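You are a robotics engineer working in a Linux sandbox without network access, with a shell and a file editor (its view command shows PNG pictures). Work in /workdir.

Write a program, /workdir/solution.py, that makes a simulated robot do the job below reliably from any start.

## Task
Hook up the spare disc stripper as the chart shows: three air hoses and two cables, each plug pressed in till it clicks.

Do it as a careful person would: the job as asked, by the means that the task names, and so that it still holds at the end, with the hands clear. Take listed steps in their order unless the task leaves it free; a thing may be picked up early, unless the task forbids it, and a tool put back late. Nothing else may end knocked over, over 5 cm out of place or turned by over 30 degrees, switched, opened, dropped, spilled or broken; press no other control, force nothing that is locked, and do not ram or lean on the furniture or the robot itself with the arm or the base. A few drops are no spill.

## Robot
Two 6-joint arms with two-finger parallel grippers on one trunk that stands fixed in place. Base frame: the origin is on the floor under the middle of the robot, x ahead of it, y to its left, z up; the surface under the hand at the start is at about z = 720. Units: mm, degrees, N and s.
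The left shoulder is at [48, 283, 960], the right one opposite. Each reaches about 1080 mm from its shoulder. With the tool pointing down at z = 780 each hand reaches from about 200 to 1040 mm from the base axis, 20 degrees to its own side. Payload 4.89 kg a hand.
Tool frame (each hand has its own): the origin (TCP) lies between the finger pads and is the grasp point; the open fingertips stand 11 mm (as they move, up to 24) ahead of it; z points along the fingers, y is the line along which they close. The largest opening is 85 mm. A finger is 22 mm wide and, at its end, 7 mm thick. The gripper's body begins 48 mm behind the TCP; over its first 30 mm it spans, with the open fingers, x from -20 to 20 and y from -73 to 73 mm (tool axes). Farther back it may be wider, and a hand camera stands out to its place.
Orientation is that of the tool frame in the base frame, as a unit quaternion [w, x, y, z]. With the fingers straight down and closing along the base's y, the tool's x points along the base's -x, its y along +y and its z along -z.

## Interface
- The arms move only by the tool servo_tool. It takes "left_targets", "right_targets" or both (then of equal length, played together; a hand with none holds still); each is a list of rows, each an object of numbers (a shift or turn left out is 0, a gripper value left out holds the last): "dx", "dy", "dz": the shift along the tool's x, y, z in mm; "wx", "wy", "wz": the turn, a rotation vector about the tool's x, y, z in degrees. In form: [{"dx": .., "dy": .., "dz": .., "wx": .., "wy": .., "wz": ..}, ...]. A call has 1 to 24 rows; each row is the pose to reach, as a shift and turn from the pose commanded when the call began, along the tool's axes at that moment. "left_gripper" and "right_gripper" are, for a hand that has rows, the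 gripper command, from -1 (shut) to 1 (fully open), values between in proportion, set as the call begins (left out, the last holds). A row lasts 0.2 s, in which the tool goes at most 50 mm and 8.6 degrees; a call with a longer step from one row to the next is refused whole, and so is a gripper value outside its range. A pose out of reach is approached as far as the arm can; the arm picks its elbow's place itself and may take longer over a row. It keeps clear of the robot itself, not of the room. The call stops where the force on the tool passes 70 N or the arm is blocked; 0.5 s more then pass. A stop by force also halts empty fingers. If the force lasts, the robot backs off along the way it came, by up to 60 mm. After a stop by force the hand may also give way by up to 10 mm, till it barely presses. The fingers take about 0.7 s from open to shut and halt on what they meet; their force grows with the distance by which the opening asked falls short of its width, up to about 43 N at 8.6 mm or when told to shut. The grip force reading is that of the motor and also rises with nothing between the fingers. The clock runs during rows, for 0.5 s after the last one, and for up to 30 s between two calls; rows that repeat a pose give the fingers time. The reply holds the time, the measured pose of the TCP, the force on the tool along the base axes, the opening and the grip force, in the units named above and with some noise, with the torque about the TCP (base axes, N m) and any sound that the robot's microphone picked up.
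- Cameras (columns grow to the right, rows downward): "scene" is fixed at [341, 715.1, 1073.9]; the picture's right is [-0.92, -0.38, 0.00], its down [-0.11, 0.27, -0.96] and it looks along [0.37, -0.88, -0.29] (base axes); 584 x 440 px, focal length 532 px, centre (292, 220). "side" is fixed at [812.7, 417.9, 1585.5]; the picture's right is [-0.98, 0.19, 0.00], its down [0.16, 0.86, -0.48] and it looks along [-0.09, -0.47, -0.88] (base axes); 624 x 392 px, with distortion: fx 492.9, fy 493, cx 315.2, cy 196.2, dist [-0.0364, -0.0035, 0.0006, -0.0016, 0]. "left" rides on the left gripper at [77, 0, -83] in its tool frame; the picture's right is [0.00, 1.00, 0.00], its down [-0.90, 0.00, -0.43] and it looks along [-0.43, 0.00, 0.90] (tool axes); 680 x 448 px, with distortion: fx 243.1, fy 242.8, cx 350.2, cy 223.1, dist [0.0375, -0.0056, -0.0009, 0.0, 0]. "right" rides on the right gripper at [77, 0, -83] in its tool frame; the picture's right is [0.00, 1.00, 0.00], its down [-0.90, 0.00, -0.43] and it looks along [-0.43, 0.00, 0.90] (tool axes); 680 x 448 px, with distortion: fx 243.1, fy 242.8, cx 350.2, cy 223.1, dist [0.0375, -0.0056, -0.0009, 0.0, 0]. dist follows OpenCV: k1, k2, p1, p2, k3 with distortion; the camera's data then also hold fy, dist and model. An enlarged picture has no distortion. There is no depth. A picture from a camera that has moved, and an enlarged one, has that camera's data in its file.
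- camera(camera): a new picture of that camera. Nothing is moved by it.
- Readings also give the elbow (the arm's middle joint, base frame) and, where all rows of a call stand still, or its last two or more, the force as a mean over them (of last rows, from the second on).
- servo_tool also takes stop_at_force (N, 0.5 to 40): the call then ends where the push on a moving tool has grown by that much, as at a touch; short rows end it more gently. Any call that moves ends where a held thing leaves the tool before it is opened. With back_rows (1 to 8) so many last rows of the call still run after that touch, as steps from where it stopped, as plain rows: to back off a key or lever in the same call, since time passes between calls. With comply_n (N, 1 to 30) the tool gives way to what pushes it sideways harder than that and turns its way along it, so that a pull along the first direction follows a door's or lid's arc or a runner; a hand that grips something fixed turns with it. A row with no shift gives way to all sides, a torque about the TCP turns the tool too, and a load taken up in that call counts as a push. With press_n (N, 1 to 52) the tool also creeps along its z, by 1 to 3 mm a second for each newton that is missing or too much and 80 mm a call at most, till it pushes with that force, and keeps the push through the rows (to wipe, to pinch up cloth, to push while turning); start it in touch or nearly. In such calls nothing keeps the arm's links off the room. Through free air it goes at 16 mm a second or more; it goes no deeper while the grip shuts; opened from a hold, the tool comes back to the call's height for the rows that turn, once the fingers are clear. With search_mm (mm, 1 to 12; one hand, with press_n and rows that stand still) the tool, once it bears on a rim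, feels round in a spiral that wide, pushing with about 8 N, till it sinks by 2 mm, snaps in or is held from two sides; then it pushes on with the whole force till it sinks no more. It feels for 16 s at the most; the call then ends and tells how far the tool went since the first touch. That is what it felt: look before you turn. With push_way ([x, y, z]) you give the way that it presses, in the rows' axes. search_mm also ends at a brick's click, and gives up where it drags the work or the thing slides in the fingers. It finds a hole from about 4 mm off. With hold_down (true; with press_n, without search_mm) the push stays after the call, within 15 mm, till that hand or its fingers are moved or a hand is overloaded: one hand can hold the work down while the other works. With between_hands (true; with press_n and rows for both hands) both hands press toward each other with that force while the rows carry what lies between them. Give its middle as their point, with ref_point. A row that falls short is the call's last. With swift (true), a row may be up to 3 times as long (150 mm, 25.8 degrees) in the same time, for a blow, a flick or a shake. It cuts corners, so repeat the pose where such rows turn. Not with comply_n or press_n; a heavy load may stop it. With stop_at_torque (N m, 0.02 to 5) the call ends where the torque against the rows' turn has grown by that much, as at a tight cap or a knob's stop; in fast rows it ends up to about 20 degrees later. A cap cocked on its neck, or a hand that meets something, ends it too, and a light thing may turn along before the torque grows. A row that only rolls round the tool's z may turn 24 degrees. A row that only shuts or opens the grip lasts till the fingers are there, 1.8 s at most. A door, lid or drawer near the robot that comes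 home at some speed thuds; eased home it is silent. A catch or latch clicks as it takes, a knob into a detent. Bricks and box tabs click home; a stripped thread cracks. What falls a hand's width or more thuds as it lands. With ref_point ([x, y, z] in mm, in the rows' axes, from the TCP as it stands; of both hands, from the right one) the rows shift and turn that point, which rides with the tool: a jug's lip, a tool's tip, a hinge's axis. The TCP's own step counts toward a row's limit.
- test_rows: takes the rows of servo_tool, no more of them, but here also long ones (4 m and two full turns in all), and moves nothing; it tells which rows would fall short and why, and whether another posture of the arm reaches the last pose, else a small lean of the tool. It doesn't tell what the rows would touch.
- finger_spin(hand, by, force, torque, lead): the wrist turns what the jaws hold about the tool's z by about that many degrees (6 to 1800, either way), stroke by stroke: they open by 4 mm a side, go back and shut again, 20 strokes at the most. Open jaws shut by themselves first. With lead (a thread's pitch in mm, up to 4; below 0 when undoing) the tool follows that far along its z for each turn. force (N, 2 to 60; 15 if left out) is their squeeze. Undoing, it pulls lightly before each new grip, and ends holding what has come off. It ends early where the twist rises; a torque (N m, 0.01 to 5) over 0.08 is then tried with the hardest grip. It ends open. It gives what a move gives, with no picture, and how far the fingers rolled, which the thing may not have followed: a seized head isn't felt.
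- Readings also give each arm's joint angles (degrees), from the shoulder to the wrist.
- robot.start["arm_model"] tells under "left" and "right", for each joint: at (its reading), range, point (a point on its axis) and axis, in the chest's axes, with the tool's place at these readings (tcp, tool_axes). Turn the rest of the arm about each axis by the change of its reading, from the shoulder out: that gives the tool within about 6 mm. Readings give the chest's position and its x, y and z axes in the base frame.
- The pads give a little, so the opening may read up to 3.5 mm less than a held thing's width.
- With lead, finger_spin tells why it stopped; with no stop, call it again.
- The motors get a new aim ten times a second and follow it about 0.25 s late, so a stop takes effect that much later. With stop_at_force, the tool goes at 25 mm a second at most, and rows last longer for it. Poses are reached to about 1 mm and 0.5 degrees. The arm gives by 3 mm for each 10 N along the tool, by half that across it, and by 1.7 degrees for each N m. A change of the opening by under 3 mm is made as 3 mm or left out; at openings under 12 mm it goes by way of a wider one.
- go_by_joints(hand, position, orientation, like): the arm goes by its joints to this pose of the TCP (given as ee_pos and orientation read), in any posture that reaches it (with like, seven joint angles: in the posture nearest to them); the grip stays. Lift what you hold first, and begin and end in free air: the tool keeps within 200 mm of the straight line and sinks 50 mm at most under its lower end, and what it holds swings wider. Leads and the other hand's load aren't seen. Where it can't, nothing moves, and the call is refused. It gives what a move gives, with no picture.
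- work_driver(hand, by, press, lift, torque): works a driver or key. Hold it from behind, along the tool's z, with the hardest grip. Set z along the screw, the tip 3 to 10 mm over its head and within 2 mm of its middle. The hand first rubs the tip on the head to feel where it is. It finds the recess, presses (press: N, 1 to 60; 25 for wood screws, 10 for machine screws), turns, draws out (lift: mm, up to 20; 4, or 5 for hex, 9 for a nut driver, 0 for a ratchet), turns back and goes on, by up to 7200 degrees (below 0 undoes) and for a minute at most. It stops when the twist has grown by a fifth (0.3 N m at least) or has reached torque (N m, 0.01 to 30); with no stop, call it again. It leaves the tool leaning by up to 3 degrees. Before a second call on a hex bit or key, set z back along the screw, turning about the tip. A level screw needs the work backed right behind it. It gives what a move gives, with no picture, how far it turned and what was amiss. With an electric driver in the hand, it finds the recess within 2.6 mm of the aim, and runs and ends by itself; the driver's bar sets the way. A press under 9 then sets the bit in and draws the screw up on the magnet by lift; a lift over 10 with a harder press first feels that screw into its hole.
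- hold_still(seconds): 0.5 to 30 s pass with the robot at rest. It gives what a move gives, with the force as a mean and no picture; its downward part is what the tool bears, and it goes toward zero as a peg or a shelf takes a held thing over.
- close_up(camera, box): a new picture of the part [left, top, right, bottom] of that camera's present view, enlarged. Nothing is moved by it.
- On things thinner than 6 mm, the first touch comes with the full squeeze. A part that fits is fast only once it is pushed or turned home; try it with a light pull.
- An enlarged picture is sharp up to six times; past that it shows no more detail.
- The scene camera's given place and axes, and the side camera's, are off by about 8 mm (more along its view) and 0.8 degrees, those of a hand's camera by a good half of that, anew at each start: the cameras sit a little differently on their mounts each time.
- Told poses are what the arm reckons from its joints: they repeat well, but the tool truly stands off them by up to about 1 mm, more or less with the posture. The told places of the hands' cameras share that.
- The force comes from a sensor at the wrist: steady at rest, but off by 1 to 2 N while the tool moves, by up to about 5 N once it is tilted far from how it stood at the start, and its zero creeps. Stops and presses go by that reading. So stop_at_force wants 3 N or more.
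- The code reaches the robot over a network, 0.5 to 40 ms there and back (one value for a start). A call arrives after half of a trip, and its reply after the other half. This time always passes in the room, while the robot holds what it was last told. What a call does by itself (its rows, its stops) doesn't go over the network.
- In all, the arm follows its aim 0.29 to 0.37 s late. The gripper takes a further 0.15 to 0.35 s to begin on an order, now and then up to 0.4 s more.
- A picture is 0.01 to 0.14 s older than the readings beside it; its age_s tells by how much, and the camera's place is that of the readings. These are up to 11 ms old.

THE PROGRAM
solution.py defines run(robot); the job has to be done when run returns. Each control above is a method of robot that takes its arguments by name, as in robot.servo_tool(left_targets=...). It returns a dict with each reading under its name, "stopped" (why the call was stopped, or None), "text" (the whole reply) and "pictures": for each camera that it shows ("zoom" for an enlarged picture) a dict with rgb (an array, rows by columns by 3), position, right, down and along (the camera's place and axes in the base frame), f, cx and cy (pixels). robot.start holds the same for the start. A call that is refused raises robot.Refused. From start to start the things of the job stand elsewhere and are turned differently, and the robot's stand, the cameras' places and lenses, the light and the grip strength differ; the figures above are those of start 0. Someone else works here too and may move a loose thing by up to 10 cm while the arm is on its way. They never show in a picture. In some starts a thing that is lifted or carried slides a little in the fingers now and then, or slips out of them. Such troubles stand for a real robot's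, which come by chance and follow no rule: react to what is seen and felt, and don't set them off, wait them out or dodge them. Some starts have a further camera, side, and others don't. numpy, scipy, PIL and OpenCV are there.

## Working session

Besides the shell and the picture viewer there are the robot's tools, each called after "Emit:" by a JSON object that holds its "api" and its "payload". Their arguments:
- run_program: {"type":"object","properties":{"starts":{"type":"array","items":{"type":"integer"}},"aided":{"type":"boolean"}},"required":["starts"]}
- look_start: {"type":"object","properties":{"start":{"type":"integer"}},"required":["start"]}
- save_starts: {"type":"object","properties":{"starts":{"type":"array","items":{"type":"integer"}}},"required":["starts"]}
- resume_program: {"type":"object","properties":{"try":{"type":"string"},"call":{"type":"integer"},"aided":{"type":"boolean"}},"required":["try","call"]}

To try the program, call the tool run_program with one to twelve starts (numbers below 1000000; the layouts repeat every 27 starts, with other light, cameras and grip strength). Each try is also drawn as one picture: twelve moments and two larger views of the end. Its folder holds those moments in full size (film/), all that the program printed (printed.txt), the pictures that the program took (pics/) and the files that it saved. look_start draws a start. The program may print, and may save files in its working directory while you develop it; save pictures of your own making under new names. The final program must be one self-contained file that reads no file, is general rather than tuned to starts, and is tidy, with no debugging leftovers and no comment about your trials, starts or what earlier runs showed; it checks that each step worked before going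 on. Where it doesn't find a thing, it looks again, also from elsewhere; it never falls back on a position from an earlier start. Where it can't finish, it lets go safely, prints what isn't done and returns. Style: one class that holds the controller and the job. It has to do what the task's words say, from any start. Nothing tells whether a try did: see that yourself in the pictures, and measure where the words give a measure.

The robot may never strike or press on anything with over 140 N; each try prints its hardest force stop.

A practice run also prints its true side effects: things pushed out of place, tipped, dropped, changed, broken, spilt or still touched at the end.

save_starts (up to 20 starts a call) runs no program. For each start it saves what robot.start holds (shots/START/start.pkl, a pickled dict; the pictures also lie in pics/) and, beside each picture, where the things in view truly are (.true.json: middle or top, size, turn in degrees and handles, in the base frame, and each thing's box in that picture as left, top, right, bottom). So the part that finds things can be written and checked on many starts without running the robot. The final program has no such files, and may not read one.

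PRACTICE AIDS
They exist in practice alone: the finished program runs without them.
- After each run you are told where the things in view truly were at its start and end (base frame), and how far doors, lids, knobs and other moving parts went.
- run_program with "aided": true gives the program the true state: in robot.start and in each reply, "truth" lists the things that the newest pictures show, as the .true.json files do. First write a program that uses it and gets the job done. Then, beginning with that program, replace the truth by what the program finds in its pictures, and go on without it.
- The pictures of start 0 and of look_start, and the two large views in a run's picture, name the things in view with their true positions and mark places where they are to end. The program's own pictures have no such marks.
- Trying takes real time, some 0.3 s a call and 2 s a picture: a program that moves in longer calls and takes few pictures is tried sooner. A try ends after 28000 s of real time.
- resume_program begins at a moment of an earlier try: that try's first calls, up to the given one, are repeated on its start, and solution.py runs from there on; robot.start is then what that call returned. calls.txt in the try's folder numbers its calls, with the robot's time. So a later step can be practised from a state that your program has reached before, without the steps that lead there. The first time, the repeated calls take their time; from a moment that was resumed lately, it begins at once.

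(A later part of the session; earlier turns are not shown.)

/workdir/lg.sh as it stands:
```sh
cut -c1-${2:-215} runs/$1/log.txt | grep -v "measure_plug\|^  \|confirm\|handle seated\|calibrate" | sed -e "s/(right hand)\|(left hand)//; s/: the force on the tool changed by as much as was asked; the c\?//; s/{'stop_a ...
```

```bash
cd /workdir && sh lg.sh 014_start13 | cut -c1-170 | tail -150
```

```text
[22 c18] find_chart [ 951.7 -114.1 720.3 1.5] 
[27 c24] find_plugs blue 2 ['[ 572.2 -128.8 727.9] h-88 e-0' '[563.4 211.2 727.9] h92 e0'] TRUE [([564 210 728] 1 90) ([572 -129 728] -178 90)] 
[27 c24] plan_plugging left [563.4 211.2 727.9] h92 e0 -> P held [ 1.7 0. 27.5] lean 45 s0.00 wrist [0 0 1] open 28 cost 5 
[43 c32] pick True open 15.7 
[43 c33] look_in_hand [ 2.2 -0.4 26.8] lean 45 s0.86 open 15.7 base [562.8 212. 774. ] tilt 90.2 TRUE [([563 211 774] 31 90) ([598 -121 728] 2 90)] 
[50 c36] look_in_hand [ 1.1 0.2 26.6] lean 46.4 s0.91 open 15.7 base [698.3 124.6 796.5] tilt 1.3 TRUE [([698 124 797] 0 0) ([592 -88 728] 164 89)] 
[58 c41] servo left {} [679 123.9 781.6] [-3.3 -2.7 11.1] open 15.7 None ['heard: snap']
[61 c42] press True off [ 0.2 0.1 -0.6] 
[70 c50] find_plugs blue 1 ['[513.8 -70.7 727.9] h-142 e0'] TRUE [([698 124 763] 0 1) ([514 -71 728] 131 90)] 
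[70 c50] plan_plugging right [513.8 -70.7 727.9] h-142 e0 -> AIR held [ 1.7 0. 27.5] lean 45 s0.00 wrist [0 0 1] open 28 cost 9 
[85 c58] pick True open 15.7 
[85 c59] look_in_hand [ 1.5 -0.2 27.5] lean 46.3 s0.88 open 15.7 base [513.9 -70.5 773.2] tilt 91.2 TRUE [([698 124 763] 0 1) ([514 -71 774] -13 91)] 
[92 c62] look_in_hand [ 2.4 -0. 27.3] lean 47.4 s0.98 open 15.2 base [674.7 199.9 788.2] tilt 1.2 TRUE [([698 124 763] 0 1) ([675 200 788] -168 1)] 
[101 c68] servo right {} [656.8 200 776.5] [0 0.1 15.1] open 15.2 None ['heard: snap']
[104 c69] press True off [-0.2 -0. -0.9] 
[116 c78] find_plugs red 2 ['[ 806.1 -165.5 727.9] h-85 e0' '[776.4 205.4 727.9] h99 e0'] TRUE [([777 205 728] 1 90) ([806 -166 728] 0 90)] 
[116 c78] plan_plugging right [ 806.1 -165.5 727.9] h-85 e0 -> SHUT held [ 2. 0. 28.1] lean 53 s0.00 wrist [0.09 0.01 1] open 28 cost 48 
[131 c86] servo right {} [810.7 -146.3 793.7] [-0.7 -0.8 -0.7] open 0 stopped in row 5 : the held thing left the tool; the commanded pose is now the []
[132 c86] pick False open 0 
[144 c95] find_plugs red 2 ['[ 793.2 -170.6 727.9] h-94 e0' '[779.3 199. 727.9] h100 e0'] TRUE [([780 199 728] -48 90) ([793 -171 728] -49 90)] 
[144 c95] plan_plugging None 
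[144 c95] plan_shifting left [779.3 199. 727.9] h100 e0 -> None held [ 8.8 0. 24.6] lean 75 s0.00 wrist [0.09 0.01 1] open 28 cost 23 
[161 c103] pick True open 15.7 
[165 c105] lay_down [810.1 247.3 750.6] 
[176 c114] find_plugs red 2 ['[ 797.4 -110.8 727.9] h-88 e0' '[809.8 261.8 727.9] h90 e0'] TRUE [([811 261 728] -180 90) ([798 -111 728] 4 90)] 
[176 c114] plan_plugging left [809.8 261.8 727.9] h90 e0 -> A held [ 1.7 0. 27.5] lean 45 s0.00 wrist [0 0 1] open 28 cost 10 
[192 c122] pick True open 15.7 
[192 c123] look_in_hand [ 1.7 -0.5 27.7] lean 44.2 s0.82 open 15.7 base [809.8 262. 773.1] tilt 89.2 TRUE [([811 261 773] -3 90) ([798 -107 728] 4 90)] 
[199 c126] look_in_hand [ 1.1 0.2 27.1] lean 47 s0.89 open 15.7 base [697.7 82.4 797. ] tilt 2.6 TRUE [([698 82 797] 8 1) ([802 -119 728] 12 90)] 
[207 c131] servo left {} [678.6 81.9 781.8] [-4.5 -0.2 11.4] open 15.2 None ['heard: snap']
[210 c132] press True off [ 0.3 0.2 -0.6] 
[220 c140] find_plugs red 1 ['[ 802.7 -134.9 727.9] h-86 e0'] TRUE [([698 82 763] 9 1) ([803 -135 728] 4 90)] 
[220 c140] plan_plugging right [ 802.7 -134.9 727.9] h-86 e0 -> SHUT held [ 2. 0. 28.1] lean 53 s0.00 wrist [0.09 0.01 1] open 22 cost 32 
[236 c148] pick True open 15.7 
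[236 c149] look_in_hand [ 2.1 0. 29.1] lean 53.9 s0.87 open 15.7 base [ 806. -134.6 772.1] tilt 90.5 TRUE [([698 82 763] 9 1) ([806 -135 772] 4 90)] 
[243 c152] look_in_hand [ 3. 0. 29.2] lean 55.2 s0.93 open 15.2 base [697.3 -81.9 796. ] tilt 1.4 TRUE [([698 82 763] 9 1) ([698 -82 797] -140 0)] 
[251 c157] servo right {} [674.2 -82.1 783.3] [-3 0.4 15] open 15.2 None ['heard: snap']
[254 c158] press True off [-0.7 0.2 -0.9] 
[264 c168] find_plugs green 2 ['[837.5 100.8 727.9] h109 e0' '[ 936.8 -257.6 727.9] h-72 e0'] TRUE [([838 101 728] 5 90) ([937 -258 728] 9 90)] 
[264 c168] plan_plugging right [837.5 100.8 727.9] h109 e0 -> OPEN held [ 1.7 0. 27.5] lean 45 s0.00 wrist [0 -0 1] open 28 cost 13 
[280 c176] pick True open 15.7 
[280 c177] look_in_hand [ 0.9 -0.4 27.4] lean 43.7 s0.85 open 15.7 base [838.3 100.6 772.4] tilt 88.3 TRUE [([839 101 773] 4 89) ([936 -252 728] 16 90)] 
[288 c180] look_in_hand [ 2.1 0.2 27.7] lean 45.9 s0.92 open 15.7 base [ 696.6 -127.9 795.6] tilt 2.4 TRUE [([697 -128 796] 3 2) ([908 -236 728] 60 90)] 
[295 c185] servo right {} [678.7 -128 785] [-1.4 0.2 14.2] open 15.7 None ['heard: snap']
[298 c186] press True off [-0.2 0.2 -1. ] 
[309 c194] find_plugs green 1 ['[ 925.8 -257.2 727.9] h-49 e0'] TRUE [([698 -128 765] 3 1) ([926 -258 728] 41 90)] 
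[309 c194] plan_plugging right [ 925.8 -257.2 727.9] h-49 e0 -> B held [ 1.7 0. 27.5] lean 45 s0.00 wrist [-0 0 1] open 28 cost 5 
[325 c202] pick True open 15.2 
[325 c203] look_in_hand [ 1. -0.5 28.2] lean 44.9 s0.92 open 15.2 base [ 925.8 -257.3 772.1] tilt 90 TRUE [([698 -128 765] 3 1) ([926 -258 772] 41 89)] 
[334 c206] look_in_hand [ 1.7 -0.3 28.6] lean 45.4 s0.96 open 15.2 base [696.9 40.1 794.7] tilt 0.5 TRUE [([698 -128 765] 3 1) ([697 40 795] -132 0)] 
[341 c211] servo right {} [679 39.8 783.6] [-0.8 0.2 12.9] open 15.2 None ['heard: snap']
[345 c212] press True off [ 0.8 -0.2 -0.8] 
[355 c222] find_plugs grey 2 ['[ 786.6 -210.2 732.2] h-78 e-23' '[933.7 -82.5 727.9] h-36 e0'] TRUE [([934 -83 728] 54 90) ([787 -211 732] 11 67)] 
[355 c222] plan_plugging right [ 786.6 -210.2 732.2] h-78 e-23 -> OUT held [ 1.7 0. 27.5] lean 45 s0.00 wrist [0.08 -0.38 0.92] open 28 cost 3 
[373 c230] pick True open 15.7 
[373 c231] look_in_hand [ 0.8 -0.1 27.4] lean 45.1 s0.98 open 15.7 base [ 790.1 -227.1 772.9] tilt 67.4 TRUE [([934 -83 728] 55 90) ([790 -228 773] 11 67)] 
[380 c234] look_in_hand [ 1.8 -0. 27.6] lean 45.4 s0.95 open 15.7 base [ 696.9 -201.8 791.9] tilt 0.4 TRUE [([920 -73 728] 97 88) ([697 -202 792] -91 1)] 
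[388 c239] servo right {} [678.7 -202.2 781] [-2 0.6 15.1] open 15.7 None ['heard: snap']
[391 c240] press True off [-0.2 -0.2 -0.8] 
[401 c248] find_plugs grey 1 ['[926.2 -70.6 727.9] h-8 e0'] TRUE [([927 -71 728] 82 90) ([698 -202 761] -91 0)] 
[401 c248] plan_plugging right [926.2 -70.6 727.9] h-8 e0 -> COIL held [ 3.7 0. 26.9] lean 53 s0.00 wrist [0 0 1] open 28 cost 8 
[421 c257] pick True open 15.2 
[421 c258] look_in_hand [ 2.6 -0.1 27.9] lean 59.7 s0.82 open 15.2 base [926.2 -71.7 770.7] tilt 96.5 TRUE [([927 -72 771] 60 97) ([698 -202 761] -91 0)] 
[430 c261] look_in_hand [ 4.4 -0.2 27.1] lean 63.3 s0.94 open 15.2 base [695.9 -4.5 794.1] tilt 3.7 TRUE [([697 -5 795] -15 3) ([698 -202 761] -91 0)] 
[444 c269] press False off [ 0.4 0.1 -1. ] 
[456 c274] measure_standing grey [697.7 -4.1 754.3] 3.6 
[478 c285] press False off [-0.1 -0. 0.6] 
[485 c288] inspect ['COIL'] ['A' 'AIR' 'B' 'COIL' 'OPEN' 'OUT' 'P' 'SHUT'] 
[494 c309] find_plugs yellow 2 ['[872.4 -98.9 728.1] h6 e-12'] TRUE [([712 23 763] -162 78) ([872 -100 729] 62 78)] 
[494 c309] plan_plugging left [872.4 -98.9 728.1] h6 e-12 -> IN held [ 1.7 0. 27.5] lean 45 s0.00 wrist [0.2 0.02 0.98] open 28 cost 6 
[514 c318] pick True open 15.2 
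[514 c319] look_in_hand [ 3.2 -0.6 27.3] lean 45.1 s0.91 open 15.2 base [882.1 -96.6 772.9] tilt 79 TRUE [([712 23 763] -145 76) ([882 -97 773] 60 78)] 
[523 c322] look_in_hand [ 2.8 1. 27.4] lean 45.1 s0.92 open 15.2 base [ 698.3 -246.6 793.9] tilt 0.2 TRUE [([673 -56 763] -169 77) ([698 -247 794] -163 1)] 
[530 c327] servo left {} [680.2 -248.6 782] [-2.6 -1.5 12] open 15.2 None ['heard: snap']
[533 c328] press True off [ 0.3 0.4 -0.4] 
[549 c342] find_plugs yellow 1 ['[668.1 -57. 762.8] h125 e-10'] TRUE [([668 -58 763] -157 80) ([698 -248 761] -163 1)] 
[549 c342] plan_plugging right [668.1 -57. 762.8] h125 e-10 -> EYE held [ 2. 0. 28.1] lean 53 s0.00 wrist [-0.1 0.14 0.98] open 28 cost 25 
[564 c350] pick True open 15.7 
[564 c351] look_in_hand [ 1.1 0. 27.7] lean 53.7 s0.91 open 15.7 base [664.7 -50.8 807.2] tilt 80.5 TRUE [([665 -51 808] -158 80) ([698 -248 761] -163 1)] 
[570 c353] look_in_hand [ 1.7 0.2 27.4] lean 54.2 s0.96 open 15.2 base [ 695.9 -314.1 823. ] tilt 1.1 TRUE [([696 -314 823] -140 1) ([698 -248 761] -162 1)] 
[577 c358] servo right {} [675.8 -315.3 806.8] [-1.1 -0.9 15.6] open 15.2 None ['heard: snap']
[581 c359] press True off [ 0.1 -1.1 -1.4] 
[592 c364] measure_standing red [697.7 81.9 754.3] -0.2 
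[592 c365] measure_standing blue [675.7 199.9 748.3] -0.4 
[592 c366] measure_standing green [697.7 39.9 754.3] -0.1 
[592 c367] measure_standing grey [697.7 -4.1 754.3] 3.5 
[592 c368] measure_standing yellow [ 697.6 -314.1 782.3] -1.6 
[592 c369] measure_standing yellow [ 697.7 -248.1 752.3] -0.6 
[592 c370] measure_standing green [ 697.7 -128.1 756.3] -0.5 
[592 c371] measure_standing grey [ 697.7 -202.1 752.3] -1.1 
[592 c372] measure_standing blue [697.7 123.9 754.3] -0.4 
[592 c373] measure_standing red [697.7 -82.1 756.3] -1 
[616 c384] press False off [ 0.4 -0.3 2. ] 
[622 c387] inspect ['COIL'] ['A' 'AIR' 'B' 'COIL' 'EYE' 'IN' 'OPEN' 'OUT' 'P' 'SHUT'] 
[627 c389] measure_standing red [697.7 81.9 754.3] -0.1 
[627 c390] measure_standing blue [675.7 199.9 748.3] -0.3 
[627 c391] measure_standing green [697.7 39.9 754.3] -0 
[627 c392] measure_standing grey [697.7 -4.1 754.3] 3.5 
[627 c393] measure_standing yellow [ 697.6 -314.1 782.3] -1.6 
[627 c394] measure_standing yellow [ 697.7 -248.1 752.3] -0.6 
[627 c395] measure_standing green [ 697.7 -128.1 756.3] -0.4 
[627 c396] measure_standing grey [ 697.7 -202.1 752.3] -1 
[627 c397] measure_standing blue [697.7 123.9 754.3] -0.1 
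[627 c398] measure_standing red [697.7 -82.1 756.3] -0.9 
[651 c409] press False off [ 0.5 -0.1 1.6] 
[658 c412] inspect ['COIL'] ['A' 'AIR' 'B' 'COIL' 'EYE' 'IN' 'OPEN' 'OUT' 'P' 'SHUT'] 
[662 c414] measure_standing red [697.7 81.9 754.3] -0.2 
[662 c415] measure_standing blue [675.7 199.9 748.3] -0.6 
[662 c416] measure_standing green [697.7 39.9 754.3] -0.2 
[662 c417] measure_standing grey [697.7 -4.1 754.3] 3.2 
[662 c418] measure_standing yellow [ 697.6 -314.1 782.3] -1.5 
[662 c419] measure_standing yellow [ 697.7 -248.1 752.3] -0.7 
[662 c420] measure_standing green [ 697.7 -128.1 756.3] -0.4 
[662 c421] measure_standing grey [ 697.7 -202.1 752.3] -1.1 
[662 c422] measure_standing blue [697.7 123.9 754.3] -0.4 
[662 c423] measure_standing red [697.7 -82.1 756.3] -0.9 
[686 c434] press False off [ 0.7 -0.4 2.6] 
[693 c437] inspect ['COIL'] ['A' 'AIR' 'B' 'COIL' 'EYE' 'IN' 'OPEN' 'OUT' 'P' 'SHUT'] 
[698 c439] measure_standing red [697.7 81.9 754.3] -0 
[698 c440] measure_standing blue [675.7 199.9 748.3] -0.3 
[698 c441] measure_standing green [697.7 39.9 754.3] 0.1 
[698 c442] measure_standing grey [697.7 -4.1 754.3] 3.5 
[698 c443] measure_standing yellow [ 697.6 -314.1 782.3] -1.6 
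[698 c444] measure_standing yellow [ 697.7 -248.1 752.3] -0.8 
[698 c445] measure_standing green [ 697.7 -128.1 756.3] -0.6 
[698 c446] measure_standing grey [ 697.7 -202.1 752.3] -1.2 
[698 c447] measure_standing blue [697.7 123.9 754.3] -0.2 
[698 c448] measure_standing red [697.7 -82.1 756.3] -1.1 
[721 c459] press False off [-0. -0. 0.2] 
[728 c462] inspect ['COIL'] ['A' 'AIR' 'B' 'COIL' 'EYE' 'IN' 'OPEN' 'OUT' 'P' 'SHUT'] 
[731 c463] END [] real 1074
```

```bash
cd /workdir && cat src/d_job.py
```

```text
# ---------------------------------------------------------------- the robot and its job

class Hookup:
    """The controller of the two arms and the job that they do."""

    def __init__(self, robot):
        self.robot = robot
        self.reply = robot.start
        self.mounts = {hand: np.zeros(6) for hand in HANDS}
        self.white = {}
        self.plate = self.chart = None
        self.views = []
        self.seated = set()
        self.failures = []

    # ------------------------------------------------------------ moving

    def pose(self, hand):
        w, x, y, z = self.reply[hand + "_orientation"]
        return np.array(self.reply[hand + "_ee_pos"], float), Rotation.from_quat([x, y, z, w]).as_matrix()

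    def opening(self, hand):
        return self.reply[hand + "_opening"]

    def force(self, hand):
        return np.array(self.reply.get(hand + "_mean force") or self.reply[hand + "_wrist_force"], float)

    def clicked(self):
        return "snap" in self.reply["text"].partition("heard:")[2]

    def follow(self, paths, **options):
        """Lead each hand through its list of poses; false if something stopped it."""
        count = max(map(len, paths.values()))
        for first in range(0, count, 24):
            rows = {}
            for hand, path in paths.items():
                position, axes = self.pose(hand)
                poses = [path[min(i, len(path) - 1)] for i in range(first, min(count, first + 24))]
                steps = [np.r_[(p - position) @ axes, turn_vector(axes.T @ a)].tolist() for p, a in poses]
                rows[hand + "_targets"] = [dict(zip(("dx", "dy", "dz", "wx", "wy", "wz"), s)) for s in steps]
            self.reply = self.robot.servo_tool(**rows, **options)
            if self.reply["stopped"] or "out of reach" in self.reply["text"]:
                return False
        return True

    def move(self, hand, *goals, step=45.0, **options):
        return self.follow({hand: route(hand, [self.pose(hand), *goals], step)}, **options)

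    def move_both(self, *goals):
        """Move both hands, wide open, through goals that each give a pose for both."""
        paths = {hand: route(hand, [self.pose(hand)] + [goal[hand] for goal in goals + goals[-1:]]) for hand in HANDS}
        return self.follow(paths, left_gripper=1, right_gripper=1)

    def grip(self, hand, opening):
        self.reply = self.robot.servo_tool(**{hand + "_targets": [{"dz": 0}] * 3, hand + "_gripper": opening / 42.5 - 1})

    def park(self, hand):
        goal = np.array([480.0, SIDE[hand] * 540, 1020]), tool_axes()
        if np.linalg.norm(goal[0] - self.pose(hand)[0]) > 20:
            self.move(hand, goal)

    def let_go(self, hand, way):
        """Open the fingers, draw them clear along the given way and bring the hand up on its own side."""
        self.grip(hand, 27)
        clear = shifted(self.pose(hand), 45 * way)
        self.move(hand, clear, step=15)
        self.move(hand, overhead(clear), self.lookouts(0)[hand])

    # ------------------------------------------------------------ looking

    def lookouts(self, x, y=170, z=230, yaw=0, lean=0):
        """Mirrored poses of both hands over the plate, y counted from the middle of its sockets."""
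        return {hand: (plate_to_base(self.plate, [x, SIDE[hand] * y - 50, z]),
                       tool_axes(self.plate[3] + SIDE[hand] * yaw, (0, lean, 0))) for hand in HANDS}

    def picture(self, hand):
        return self.robot.camera(camera=hand)["pictures"][hand]

    def view(self, hand, picture):
        view = add_colours(make_view(picture, self.mounts[hand]), self.white[hand])
        view.open = open_field(view, self.pose(hand), self.opening(hand) - 2)
        return view

    def close_up(self, hand, point, radius):
        """An enlarged view of what lies within the radius of a point, or None if it is out of sight."""
        wide = make_view(self.robot.start["pictures"][hand], self.mounts[hand])
        position, axes = self.pose(hand)
        start_position, start_axes = self.start_poses[hand]
        at_start = start_position + start_axes @ ((point - position) @ axes)
        size = np.array(wide.rgb.shape[1::-1])
        pixel = project(wide, at_start)
        if np.any(abs(pixel - size / 2) > size / 2 - 10):
            return None
        reach = radius * wide.focal[0] / ((at_start - wide.origin) @ wide.axes[:, 2])
        half = size * np.clip(reach / size[1], 1 / 12, 1 / 2)
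        middle = np.clip(pixel, half, size - half)
        box = np.rint(np.r_[middle - half, middle + half]).astype(int).tolist()
        return self.view(hand, self.robot.close_up(camera=hand, box=box)["pictures"]["zoom"])

    def socket(self, name):
        return plate_to_base(self.plate, SOCKETS[name])

    def calibrate(self):
        """Find the plate, and from its sockets how the cameras sit on the hands; false if that fails."""
        self.start_poses = {hand: self.pose(hand) for hand in HANDS}
        for x, y, z in ((677, 170, 950), (620, 260, 1000), (760, 200, 1000)):
            self.move_both({hand: (np.array([x, SIDE[hand] * y, z], float), tool_axes()) for hand in HANDS})
            pictures = {hand: self.picture(hand) for hand in HANDS}
            for hand in HANDS:
                if self.plate is None:
                    self.plate = find_plate(make_view(pictures[hand], self.mounts[hand]))
            if self.plate is not None:
                break
        else:
            return False
        first_pictures, sightings, error = pictures, [], np.inf
        for place in (None, (40, 170, 140, 0, 15), (0, 200, 160, -75), (0, 210, 160, 75), (-10, 170, 150, 0, -45)):
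            if place:
                self.move_both(self.lookouts(*place))
                pictures = {hand: self.picture(hand) for hand in HANDS}
            for hand, picture in pictures.items():
                found = find_sockets(make_view(picture, self.mounts[hand]), {n: self.socket(n) for n in SOCKETS}, 19)
                if found:
                    sightings.append((hand, picture, found))
                    self.plate, self.mounts, error = adjust(self.plate, self.mounts, sightings)
        for hand, picture in first_pictures.items():
            self.white[hand] = white_of(make_view(picture, self.mounts[hand]), self.plate)
        return error < 1.5

    def survey(self, x, y):
        """Take a wide picture with each hand from a lookout."""
        self.move_both(self.lookouts(x, y))
        return [self.view(hand, self.picture(hand)) for hand in HANDS]

    def guess_plugs(self, views, colour):
        """Where loose plugs of a colour may lie, the likeliest first and no place twice."""
        anchors = self.seated.intersection(CHART[colour])

        def allowed(points):
            free = self.clearance(points) > 2
            for name in anchors:
                free &= np.linalg.norm(points - self.socket(name), axis=-1) < LEAD_LENGTH[colour] + 40
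            return free

        guesses, lookalikes = [], PAINTED_BLOCKS.get(colour, []) + [seated_box(name) for name in anchors]
        for guess in plug_guesses(views, colour, self.plate, allowed, lookalikes):
            if guess.likeness > 0.35 and self.is_loose(guess) and not near(guess.centre, [g.centre for g in guesses], 20):
                guesses.append(guess)
        return guesses

    def is_loose(self, plug):
        places = [self.socket(name) + height * UP for name in self.seated for height in (10, 20, 30)]
        return self.clearance(plug.centre) > 1 and not near(plug.centre, places, 13)

    def find_plugs(self, colour, count):
        """Up to so many loose plugs of a colour, each confirmed in enlarged pictures."""
        plugs, self.views = [], []
        lookouts = [BACK_LOOKOUT, FRONT_LOOKOUT][::-1 if colour == "blue" else 1] + FURTHER_LOOKOUTS
        for number, lookout in enumerate(lookouts):
            views = self.survey(*lookout)
            self.views += views
            for guess in self.guess_plugs(views, colour)[:count + 3]:
                known = [plug.centre for plug in plugs]
                if len(plugs) < count and not near(guess.centre, known, 14):
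                    plug = self.confirm(guess)
                    if plug and self.is_loose(plug) and not near(plug.centre, known, 14):
                        plugs.append(plug)
            if len(plugs) == count or (plugs and number):
                break
        return plugs

    def confirm(self, guess):
        """The plug that enlarged pictures from both hands show at a guess, or None."""
        views = [view for view in (self.close_up(hand, guess.centre, 42) for hand in HANDS) if view]
        fits = [fit for fit in (measure_plug(view, guess) for view in views) if fit]
        if not fits:
            return None
        best = max(fits, key=lambda fit: fit.support)
        fits += [measure_plug(view, best) for view in views if view.origin is not best.eye]
        seconds = [fit for fit in fits if fit and fit.eye is not best.eye
                   and angle_between(fit.axis, best.axis) < 20 and np.linalg.norm(fit.centre - best.centre) < 20]
        if seconds and best.support > 0.55:
            return fuse([best, max(seconds, key=lambda fit: fit.support)])
        return fuse([best]) if best.support > 0.68 else None

    def look_again(self, hand, plug):
        """A plug as the nearby hand now sees it, or None."""
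        view = self.close_up(hand, plug.centre, 42)
        fit = view and measure_plug(view, plug)
        if not fit or angle_between(fit.axis, plug.axis) > 40:
            return None
        unmoved = np.linalg.norm(np.cross(fit.centre - plug.centre, unit(fit.centre - fit.eye))) < 2
        return fuse([fit] + plug.fits if unmoved else [fit])

    def look_in_hand(self, hand, colour, held):
        """How the plug now sits between the fingers, or None if it is not seen there."""
        if not 13 < self.opening(hand) < 17.5:
            return None
        position, axes = self.pose(hand)
        view = self.close_up(hand, position + axes @ (held.centre - 3 * held.axis), 31)
        return view and measure_held(view, (position, axes), colour, held)

    # ------------------------------------------------------------ room to move

    def clearance(self, points):
        """The distance of points from the bench, the stripper, its seated plugs and the chart."""
        plugs = [seated_box(name) for name in self.seated]
        gaps = box_distance(base_to_plate(self.plate, points), [PLATE] + BLOCKS + FITTINGS + plugs)
        if self.chart is not None:
            local = base_to_plate(self.chart, points)
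            before = local @ np.cross(CHART_SLOPE, [0, 1, 0])
            gaps = np.minimum(gaps, np.maximum(before, abs(local[..., 1]) - CHART_HALF_WIDTH - 8) - 4)
        return np.minimum(gaps, points[..., 2] - BENCH_Z)

    def has_room(self, hand, poses, opening):
        """Whether the arm reaches these poses with the hand clear of everything solid."""
        arms = [posture(hand, *pose) for pose in poses]
        if not all(arms):
            return False
        corners = np.concatenate([arm.corners for arm in arms])
        if (SIDE[hand] * np.r_[corners, [p for p, _ in poses]][:, 1]).min() < -300:
            return False
        return self.clearance(corners).min() > 60 and all(
            self.clearance(position + hand_points(opening) @ axes.T).min() > 1.1 for position, axes in poses)

    def clutter(self, points):
        """For points near the bench: 0 where a wide picture shows it or the plate bare, up to 1 where none does."""
        on_plate = box_distance(base_to_plate(self.plate, points) * [1, 1, 0], [PLATE])
        bare = 0
        for view in self.views:
            pixels = project(view, points)
            match = (sample(view.maps["grey"], pixels) * (on_plate < 3)
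                     + sample(view.maps["bench"], pixels) * (on_plate > -3))
            bare = np.maximum(bare, np.minimum(match, 1) * sample(view.open, pixels))
        return 1 - bare

    # ------------------------------------------------------------ planning

    def anchor(self, colour):
        """The socket that already holds one end of a lead, or None."""
        return next((self.socket(name) for name in CHART[colour] if name in self.seated), None)

    def grasps(self, plug, styles):
        """The ways to take a plug in these styles that have room, the best first."""
        steepness, anchor = abs(plug.axis[2]), self.anchor(plug.colour)
        outward = -heading(self.plate[3]) if anchor is None else unit(plug.centre - anchor)
        _, top, across = plug_frame(plug.axis, UP if steepness < 0.9 else outward).T
        grasps = []
        for opening in (28, 22):
            spots = np.array([plug.centre + (GRIP_STATION + s) * plug.axis + side * t * across - 4 * top
                              for s in (-6, 0, 6) for t in np.linspace(12, opening / 2 + 8, 4) for side in (-1, 1)])
            crowding = 60 * self.clutter(spots).mean() + (28 - opening)
            for (cost, lean, depth, camera_side), roll in itertools.product(styles, ROLLS):
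                held, to_wrist = hold(lean, depth, camera_side), heading(roll)[:2] @ [top, across]
                pose = tool_pose(held, plug.centre, plug.axis, to_wrist)
                cost += crowding + abs(roll) * (1 - 0.85 * steepness)
                grasps += [Record(plug=plug, hand=hand, held=held, to_wrist=to_wrist, pose=pose, opening=opening,
                                  cost=cost - SIDE[hand] * plug.centre[1] / 100, socket=None)
                           for hand in HANDS if pose[1][2, 2] < -0.35 and posture(hand, *pose)]
        for grasp in sorted(grasps, key=lambda grasp: grasp.cost):
            way_in = [shifted(grasp.pose, gap * grasp.to_wrist) for gap in (0, 10, 25, 45)]
            if self.has_room(grasp.hand, way_in + [overhead(way_in[-1])], grasp.opening):
                yield grasp

    def seating_pose(self, hand, held, name):
        """The tool pose with the held plug home in a socket, or None."""
        for yaw in (0, -15, 15, -30, 30):
            pose = tool_pose(held, self.socket(name) + SEATED_HEIGHT * UP, -UP,
                             -heading(self.plate[3] + SIDE[hand] * yaw))
            if self.has_room(hand, [shifted(pose, gap * UP) for gap in (4, 70)], 27):
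                return pose
        return None

    def drag_cost(self, plug, name):
        """How badly a loose plug would come to lie once its lead springs out from a socket."""
        offset = (plug.centre - self.socket(name)) * [1, 1, 0]
        distance, span = np.linalg.norm(offset), LEAD_LENGTH[plug.colour] - 60
        local = base_to_plate(self.plate, self.socket(name) + offset * span / distance) * [1, 1, 0]
        return (0.08 * max(distance - span, 0) + 0.2 * max(span - distance, 0)
                + max(45 - box_distance(local, BLOCKS), 0) + 0.4 * max(-130 - local[0], 0))

    def setbacks(self, plug):
        return sum(np.linalg.norm(plug.centre - place) < 15 for place in self.failures)
< truncated lines 284-293 >
...self.setbacks(plug) + np.linalg.norm(plug.centre - self.socket(name)) / 50
                        grasp.cost += sum(self.drag_cost(other, name) for other in plugs if other is not plug)
                        plans.append(grasp)
                        break
        return min(plans, key=lambda grasp: grasp.cost, default=None)

    def resting_pose(self, hand, held, plug):
        """The tool pose that lays a held plug down near where it was, but clear and easy to take; or None."""
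        places = level_grid([40, -50, BODY_RADIUS], 180, 480, 12).reshape(-1, 3)
        places = plate_to_base(self.plate, places[box_distance(places * [1, 1, 0], [PLATE]) > 25])
        moves, anchor = np.linalg.norm(places - plug.centre, axis=1), self.anchor(plug.colour)
        good = (moves > 30) & (moves < 420)
        if anchor is not None:
            good &= abs(np.linalg.norm(places - anchor, axis=1) - LEAD_LENGTH[plug.colour] + 90) < 35
        places, moves = places[good], moves[good]
        patch = level_grid([-8, 0, -5], 30, 28, 4)[::3].reshape(-1, 3)
        costs, angles = [], np.arange(-120, 121, 15.0)
        for angle in angles:
            axis = heading(angle)
            trail = (places - 120 * axis) - (plug.centre - 120 * plug.axis)
            if anchor is None:
                strain = 0.5 * np.linalg.norm(trail, axis=1) + 1.5 * np.maximum(-trail @ plug.axis, 0)
                strain += angle_between(axis, plug.axis)
            else:
                strain = 200 * np.linalg.norm(unit(places - anchor) - axis, axis=1)
            crowding = self.clutter(places[:, None] + patch @ turn([0, 0, angle]).T).mean(1)
            costs.append(1500 * crowding + 0.4 * moves + strain)
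        for index in np.argsort(costs, axis=None)[:3000]:
            axis, centre = heading(angles[index // len(places)]), places[index % len(places)]
            margins = [tool_pose(hold(45, 6.5), centre + [20, 0, 0], turn([0, 0, a]) @ axis, UP) for a in (-18, 18)]
            if any(self.has_room(other, margins, 28) for other in HANDS):
                position, axes = tool_pose(held, centre + 0.5 * UP, axis, UP)
                position[2] = max(position[2], BENCH_Z + 1 - (hand_points(27) @ axes[2]).min())
                if self.has_room(hand, [(position + gap * UP, axes) for gap in (1, 60)], 27):
                    return position, axes
        return None

    def plan_shifting(self, plugs):
        """The best grasp with which to lay a plug somewhere better, or None."""
        plans = []
        for plug in plugs:
            if self.setbacks(plug) < 4:
                for grasp in itertools.islice(self.grasps(plug, SHIFTING_STYLES), 0, 12, 4):
                    rest = self.resting_pose(grasp.hand, grasp.held, plug)
                    if rest:
                        grasp.cost += 40 * self.setbacks(plug) + np.linalg.norm(rest[0] - grasp.pose[0]) / 10
                        plans.append(grasp)
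                        break
        return min(plans, key=lambda grasp: grasp.cost, default=None)

    def plan_tugging(self, colour, plugs):
        """The best grasp of a lead, for when its plug cannot be taken or is not seen; or None."""
        if len(self.views) < 6:
            self.views += self.survey(*FURTHER_LOOKOUTS[0])
        traces = [trace_lead(self.views, plug, 140, self.clearance) for plug in plugs]
        if not plugs and self.anchor(colour) is not None:
            root = Record(colour=colour, centre=self.anchor(colour) + SEATED_HEIGHT * UP, axis=-UP)
            points, plainness = trace_lead(self.views, root, LEAD_LENGTH[colour], self.clearance)
            traces = [(points[:10:-1], plainness[:10:-1])]
        plans = []
        for points, plainness in traces:
            points[:, 2] = np.maximum(points[:, 2], BENCH_Z + 2)
            for i in range(2, len(points) - 1, 2):
                axis, doubt = unit(points[i - 1] - points[i + 1]), 1 - plainness[i - 1:i + 2].min()
                piece = Record(colour=colour, centre=points[i] - GRIP_STATION * axis, axis=axis)
                grasp = doubt < 0.8 and next(self.grasps(piece, TUGGING_STYLES), None)
                if grasp:
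                    grasp.overhang = 8 * i + 15
                    grasp.cost += 0.3 * grasp.overhang + 80 * doubt + 40 * self.setbacks(piece)
                    plans.append(grasp)
        return min(plans, key=lambda grasp: grasp.cost, default=None)

    # ------------------------------------------------------------ handling plugs

    def approach(self, grasp):
        """Clear the other arm away and bring the hand, opened just enough, close over its grasp."""
        self.park(HANDS[grasp.hand == "left"])
        above = shifted(grasp.pose, 45 * grasp.to_wrist)
        return self.move(grasp.hand, overhead(above), above, **{grasp.hand + "_gripper": grasp.opening / 42.5 - 1})

    def pick(self, grasp):
        """Take a plug, following it by eye until the fingers stand round it; false if it is not in them."""
        hand = grasp.hand
        plug = self.approach(grasp) and self.look_again(hand, grasp.plug)
        if not plug:
            return False
        for _ in range(3):
            goal = tool_pose(grasp.held, plug.centre, plug.axis, grasp.to_wrist)
            if not self.has_room(hand, [shifted(goal, gap * grasp.to_wrist) for gap in (2.5, 18)], grasp.opening):
                return False
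            if (self.pose(hand)[0] - goal[0]) @ grasp.to_wrist > 25:
                self.move(hand, shifted(goal, 18 * grasp.to_wrist), step=15)
            self.move(hand, goal, step=4, stop_at_force=6)
            aim, plug = plug, self.look_again(hand, plug)
            if not plug or abs((plug.centre - aim.centre) @ aim.axis) < 2.5:
                break
        self.grip(hand, 0)
        return self.opening(hand) > 10 and self.move(hand, shifted(self.pose(hand), 45 * grasp.to_wrist), step=12)

    def lay_down(self, hand, held, plug, overhang=0):
        """Lay a held plug, or one that hangs this far out on its held lead, on a clear spot of the bench."""
        held, plug = (Record(colour=plug.colour, centre=p.centre + overhang * p.axis, axis=p.axis) for p in (held, plug))
        start, rest = self.pose(hand), self.resting_pose(hand, held, plug)
        if not rest:
            return
        line = base_to_plate(self.plate, np.linspace(plug.centre, rest[0], 30)) * [1, 1, 0]
        height = BENCH_Z + (130 if box_distance(line, BLOCKS).min() < 25 else 65) + min(0.6 * overhang, 50)
        raised = [(np.r_[(0.85 * a[0] + 0.15 * b[0])[:2], max(height, a[0][2])], a[1])
                  for a, b in ((start, rest), (rest, start))]
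        if self.move(hand, *raised, shifted(rest, 12 * UP), step=18):
            self.move(hand, rest, step=4, stop_at_force=5)

    def tug(self, grasp):
        """Take a lead near its loose plug and lay that end somewhere better."""
        hand = grasp.hand
        self.failures.append(grasp.plug.centre)
        if self.approach(grasp):
            self.move(hand, shifted(grasp.pose, -6 * grasp.to_wrist), step=4, stop_at_force=6)
            self.grip(hand, 0)
            if self.opening(hand) > 1.2 and self.move(hand, shifted(self.pose(hand), 30 * UP), step=12):
                self.lay_down(hand, grasp.held, grasp.plug, grasp.overhang)
        self.let_go(hand, UP)

    def plug_in(self, hand, colour, held, name):
        """Bring a held plug over a socket and press it in; returns the outcome and how the plug is held."""
        home = self.seating_pose(hand, held, name)
        if home and self.carry(hand, home):
            for _ in range(4):
                held = self.look_in_hand(hand, colour, held) or held
                home = self.opening(hand) > 13 and self.seating_pose(hand, held, name)
                if not home:
                    break
                if angle_between(self.pose(hand)[1] @ held.axis, -UP) < 10:
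                    outcome = self.insert(hand, home)
                    if outcome != "out":
                        return outcome, held
                    self.move(hand, shifted(self.pose(hand), 15 * UP), step=6)
                self.move(hand, shifted(home, 32 * UP), step=6)
        return "out", held

    def carry(self, hand, home):
        """Carry a plug over the sockets and come in from the front, which sweeps loops out of the way."""
        start = self.pose(hand)
        ready = shifted(home, 32 * UP)
        before = shifted(ready, 10 * UP - 40 * heading(self.plate[3]))
        height = max(BENCH_Z + 150, before[0][2])
        raised = shifted(start, 0.3 * (home[0] - start[0]) * [1, 1, 0] + max(height - start[0][2], 0) * UP)
        return self.move(hand, raised, shifted(before, (height - before[0][2]) * UP), before, ready, step=22)

    def push(self, hand, depth, unloaded):
        """Go down by a depth, and give way to the side as far as the force asks."""
        sideways = np.clip(SIDEWAYS_GIVE * (self.force(hand) - unloaded), -1.5, 1.5) * [1, 1, 0]
        goal = shifted(self.pose(hand), sideways - depth * UP)
        self.move(hand, goal, goal, step=3)

    def insert(self, hand, home):
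        """Set the pin into its socket and press; the plug ends "clicked", "in" part of the way or "out"."""
        over = shifted(home, (PIN_LENGTH + 4) * UP)
        self.move(hand, over, over, step=8)
        unloaded = self.force(hand)
        self.push(hand, 10, unloaded)
        if self.pose(hand)[0][2] > home[0][2] + PIN_LENGTH - 3.5:
            self.push(hand, 1, unloaded)
        if self.pose(hand)[0][2] > home[0][2] + PIN_LENGTH - 3.5:
            self.reply = self.robot.servo_tool(**{hand + "_targets": [{"dz": 0}] * 3}, press_n=10, search_mm=5,
                                               push_way=(-UP @ self.pose(hand)[1]).tolist())
        if self.pose(hand)[0][2] > home[0][2] + PIN_LENGTH - 2.5 and not self.clicked():
            return "out"
        return "clicked" if self.press(hand, home, unloaded) else "in"

    def press(self, hand, home, unloaded):
        """Press a plug straight down, harder step by step, and ease off; true if it clicked."""
        for force in (8, 17, 23, 29, 35):
            short = self.pose(hand)[0][2] - home[0][2]
            if self.clicked() or short < -3:
                break
            missing = force - (self.force(hand) - unloaded)[2]
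            self.push(hand, max(short - 3, 0) * (force < 10) + max(UPWARD_GIVE * missing, 1), unloaded)
        clicked = self.clicked()
        self.push(hand, -UPWARD_GIVE * (self.force(hand) - unloaded)[2], unloaded)
        return clicked or self.clicked()

    def press_again(self, name, gap):
        """Take a fresh grip on a plug that stands this far out of its socket and press it home."""
        self.seated.discard(name)
        homes = [(hand, self.seating_pose(hand, hold(45, 8), name))
                 for hand in sorted(HANDS, key=lambda hand: -SIDE[hand] * self.socket(name)[1])]
        self.seated.add(name)
        for hand, home in [option for option in homes if option[1]][:1]:
            grasp = Record(hand=hand, pose=shifted(home, gap * UP), to_wrist=-home[1][:, 2], opening=27)
            if self.approach(grasp) and self.move(hand, grasp.pose, step=5, stop_at_force=10):
                self.grip(hand, 0)
                self.press(hand, home, self.force(hand))
            self.let_go(hand, grasp.to_wrist)

    def handle(self, grasp):
        """Pick a plug up and plug it in or, where that cannot be, lay it down."""
        hand, colour, outcome = grasp.hand, grasp.plug.colour, "out"
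        way_out = grasp.to_wrist
        if self.pick(grasp):
            held = grasp.socket and self.look_in_hand(hand, colour, grasp.held)
            if held and len(pad_contact(held)) > 20:
                outcome, held = self.plug_in(hand, colour, held, grasp.socket)
            if outcome == "out" and self.opening(hand) > 3:
                self.lay_down(hand, held or grasp.held, grasp.plug)
            way_out = UP if outcome == "out" else -self.pose(hand)[1][:, 2]
        self.let_go(hand, way_out)
        if outcome == "out":
            self.failures.append(grasp.plug.centre)
        else:
            self.seated.add(grasp.socket)
        if outcome == "in":
            self.inspect([grasp.socket])

    # ------------------------------------------------------------ the job

    def connect(self, colour):
        """Plug in both ends of one lead."""
        for _ in range(10):
            names = [name for name in CHART[colour] if name not in self.seated]
            if not names:
                return
            plugs = self.find_plugs(colour, len(names))
            standing = {name for name in names
                        if near(self.socket(name) + 11 * UP, [p.centre for p in plugs if p.axis[2] < -0.9], 7)}
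            if standing:
                self.seated |= standing
            elif grasp := self.plan_plugging(plugs, names) or self.plan_shifting(plugs):
                self.handle(grasp)
            elif grasp := self.plan_tugging(colour, plugs):
                self.tug(grasp)
            else:
                return

    def inspect(self, names):
        """Look at these sockets from the front and press what stands out; returns those that were not home."""
        gaps = {}
        for place in ((-70, 150, 140, 0, -45), (-50, 210, 190, -20, -25), (-70, 130, 120, 0, -50)):
            unseen = [name for name in names if gaps.get(name) is None]
            if unseen:
                self.move_both(self.lookouts(-90), self.lookouts(*place))
                for name in unseen:
                    colour = next(colour for colour in CHART if name in CHART[colour])
                    view = self.close_up(HANDS[SOCKETS[name][1] < -50], self.socket(name) + 20 * UP, 32)
                    gaps[name] = view and measure_standing(view, colour, self.socket(name))
                self.move_both(self.lookouts(-90))
        faulty = [name for name, gap in gaps.items() if gap is None or gap > 1.5]
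        for name in faulty:
            if gaps[name] is None:
                self.seated.discard(name)
            else:
                self.press_again(name, gaps[name])
        return faulty

    def run(self):
        if not self.calibrate():
            print("Not done: the stripper's sockets were not found, so nothing is plugged in.")
            return
        self.chart = find_chart(self.survey(*BACK_LOOKOUT), self.plate)
        for _ in range(4):
            for colour in CHART:
                self.connect(colour)
            faulty = self.inspect(sorted(self.seated))
            missing = [name for name in SOCKETS if name in faulty or name not in self.seated]
            if not missing:
                break
        for hand in HANDS:
            self.park(hand)
        print("Not done: no plug is seen home in " + ", ".join(missing) if missing else "All ten plugs are home.")


def run(robot):
    Hookup(robot).run()
```

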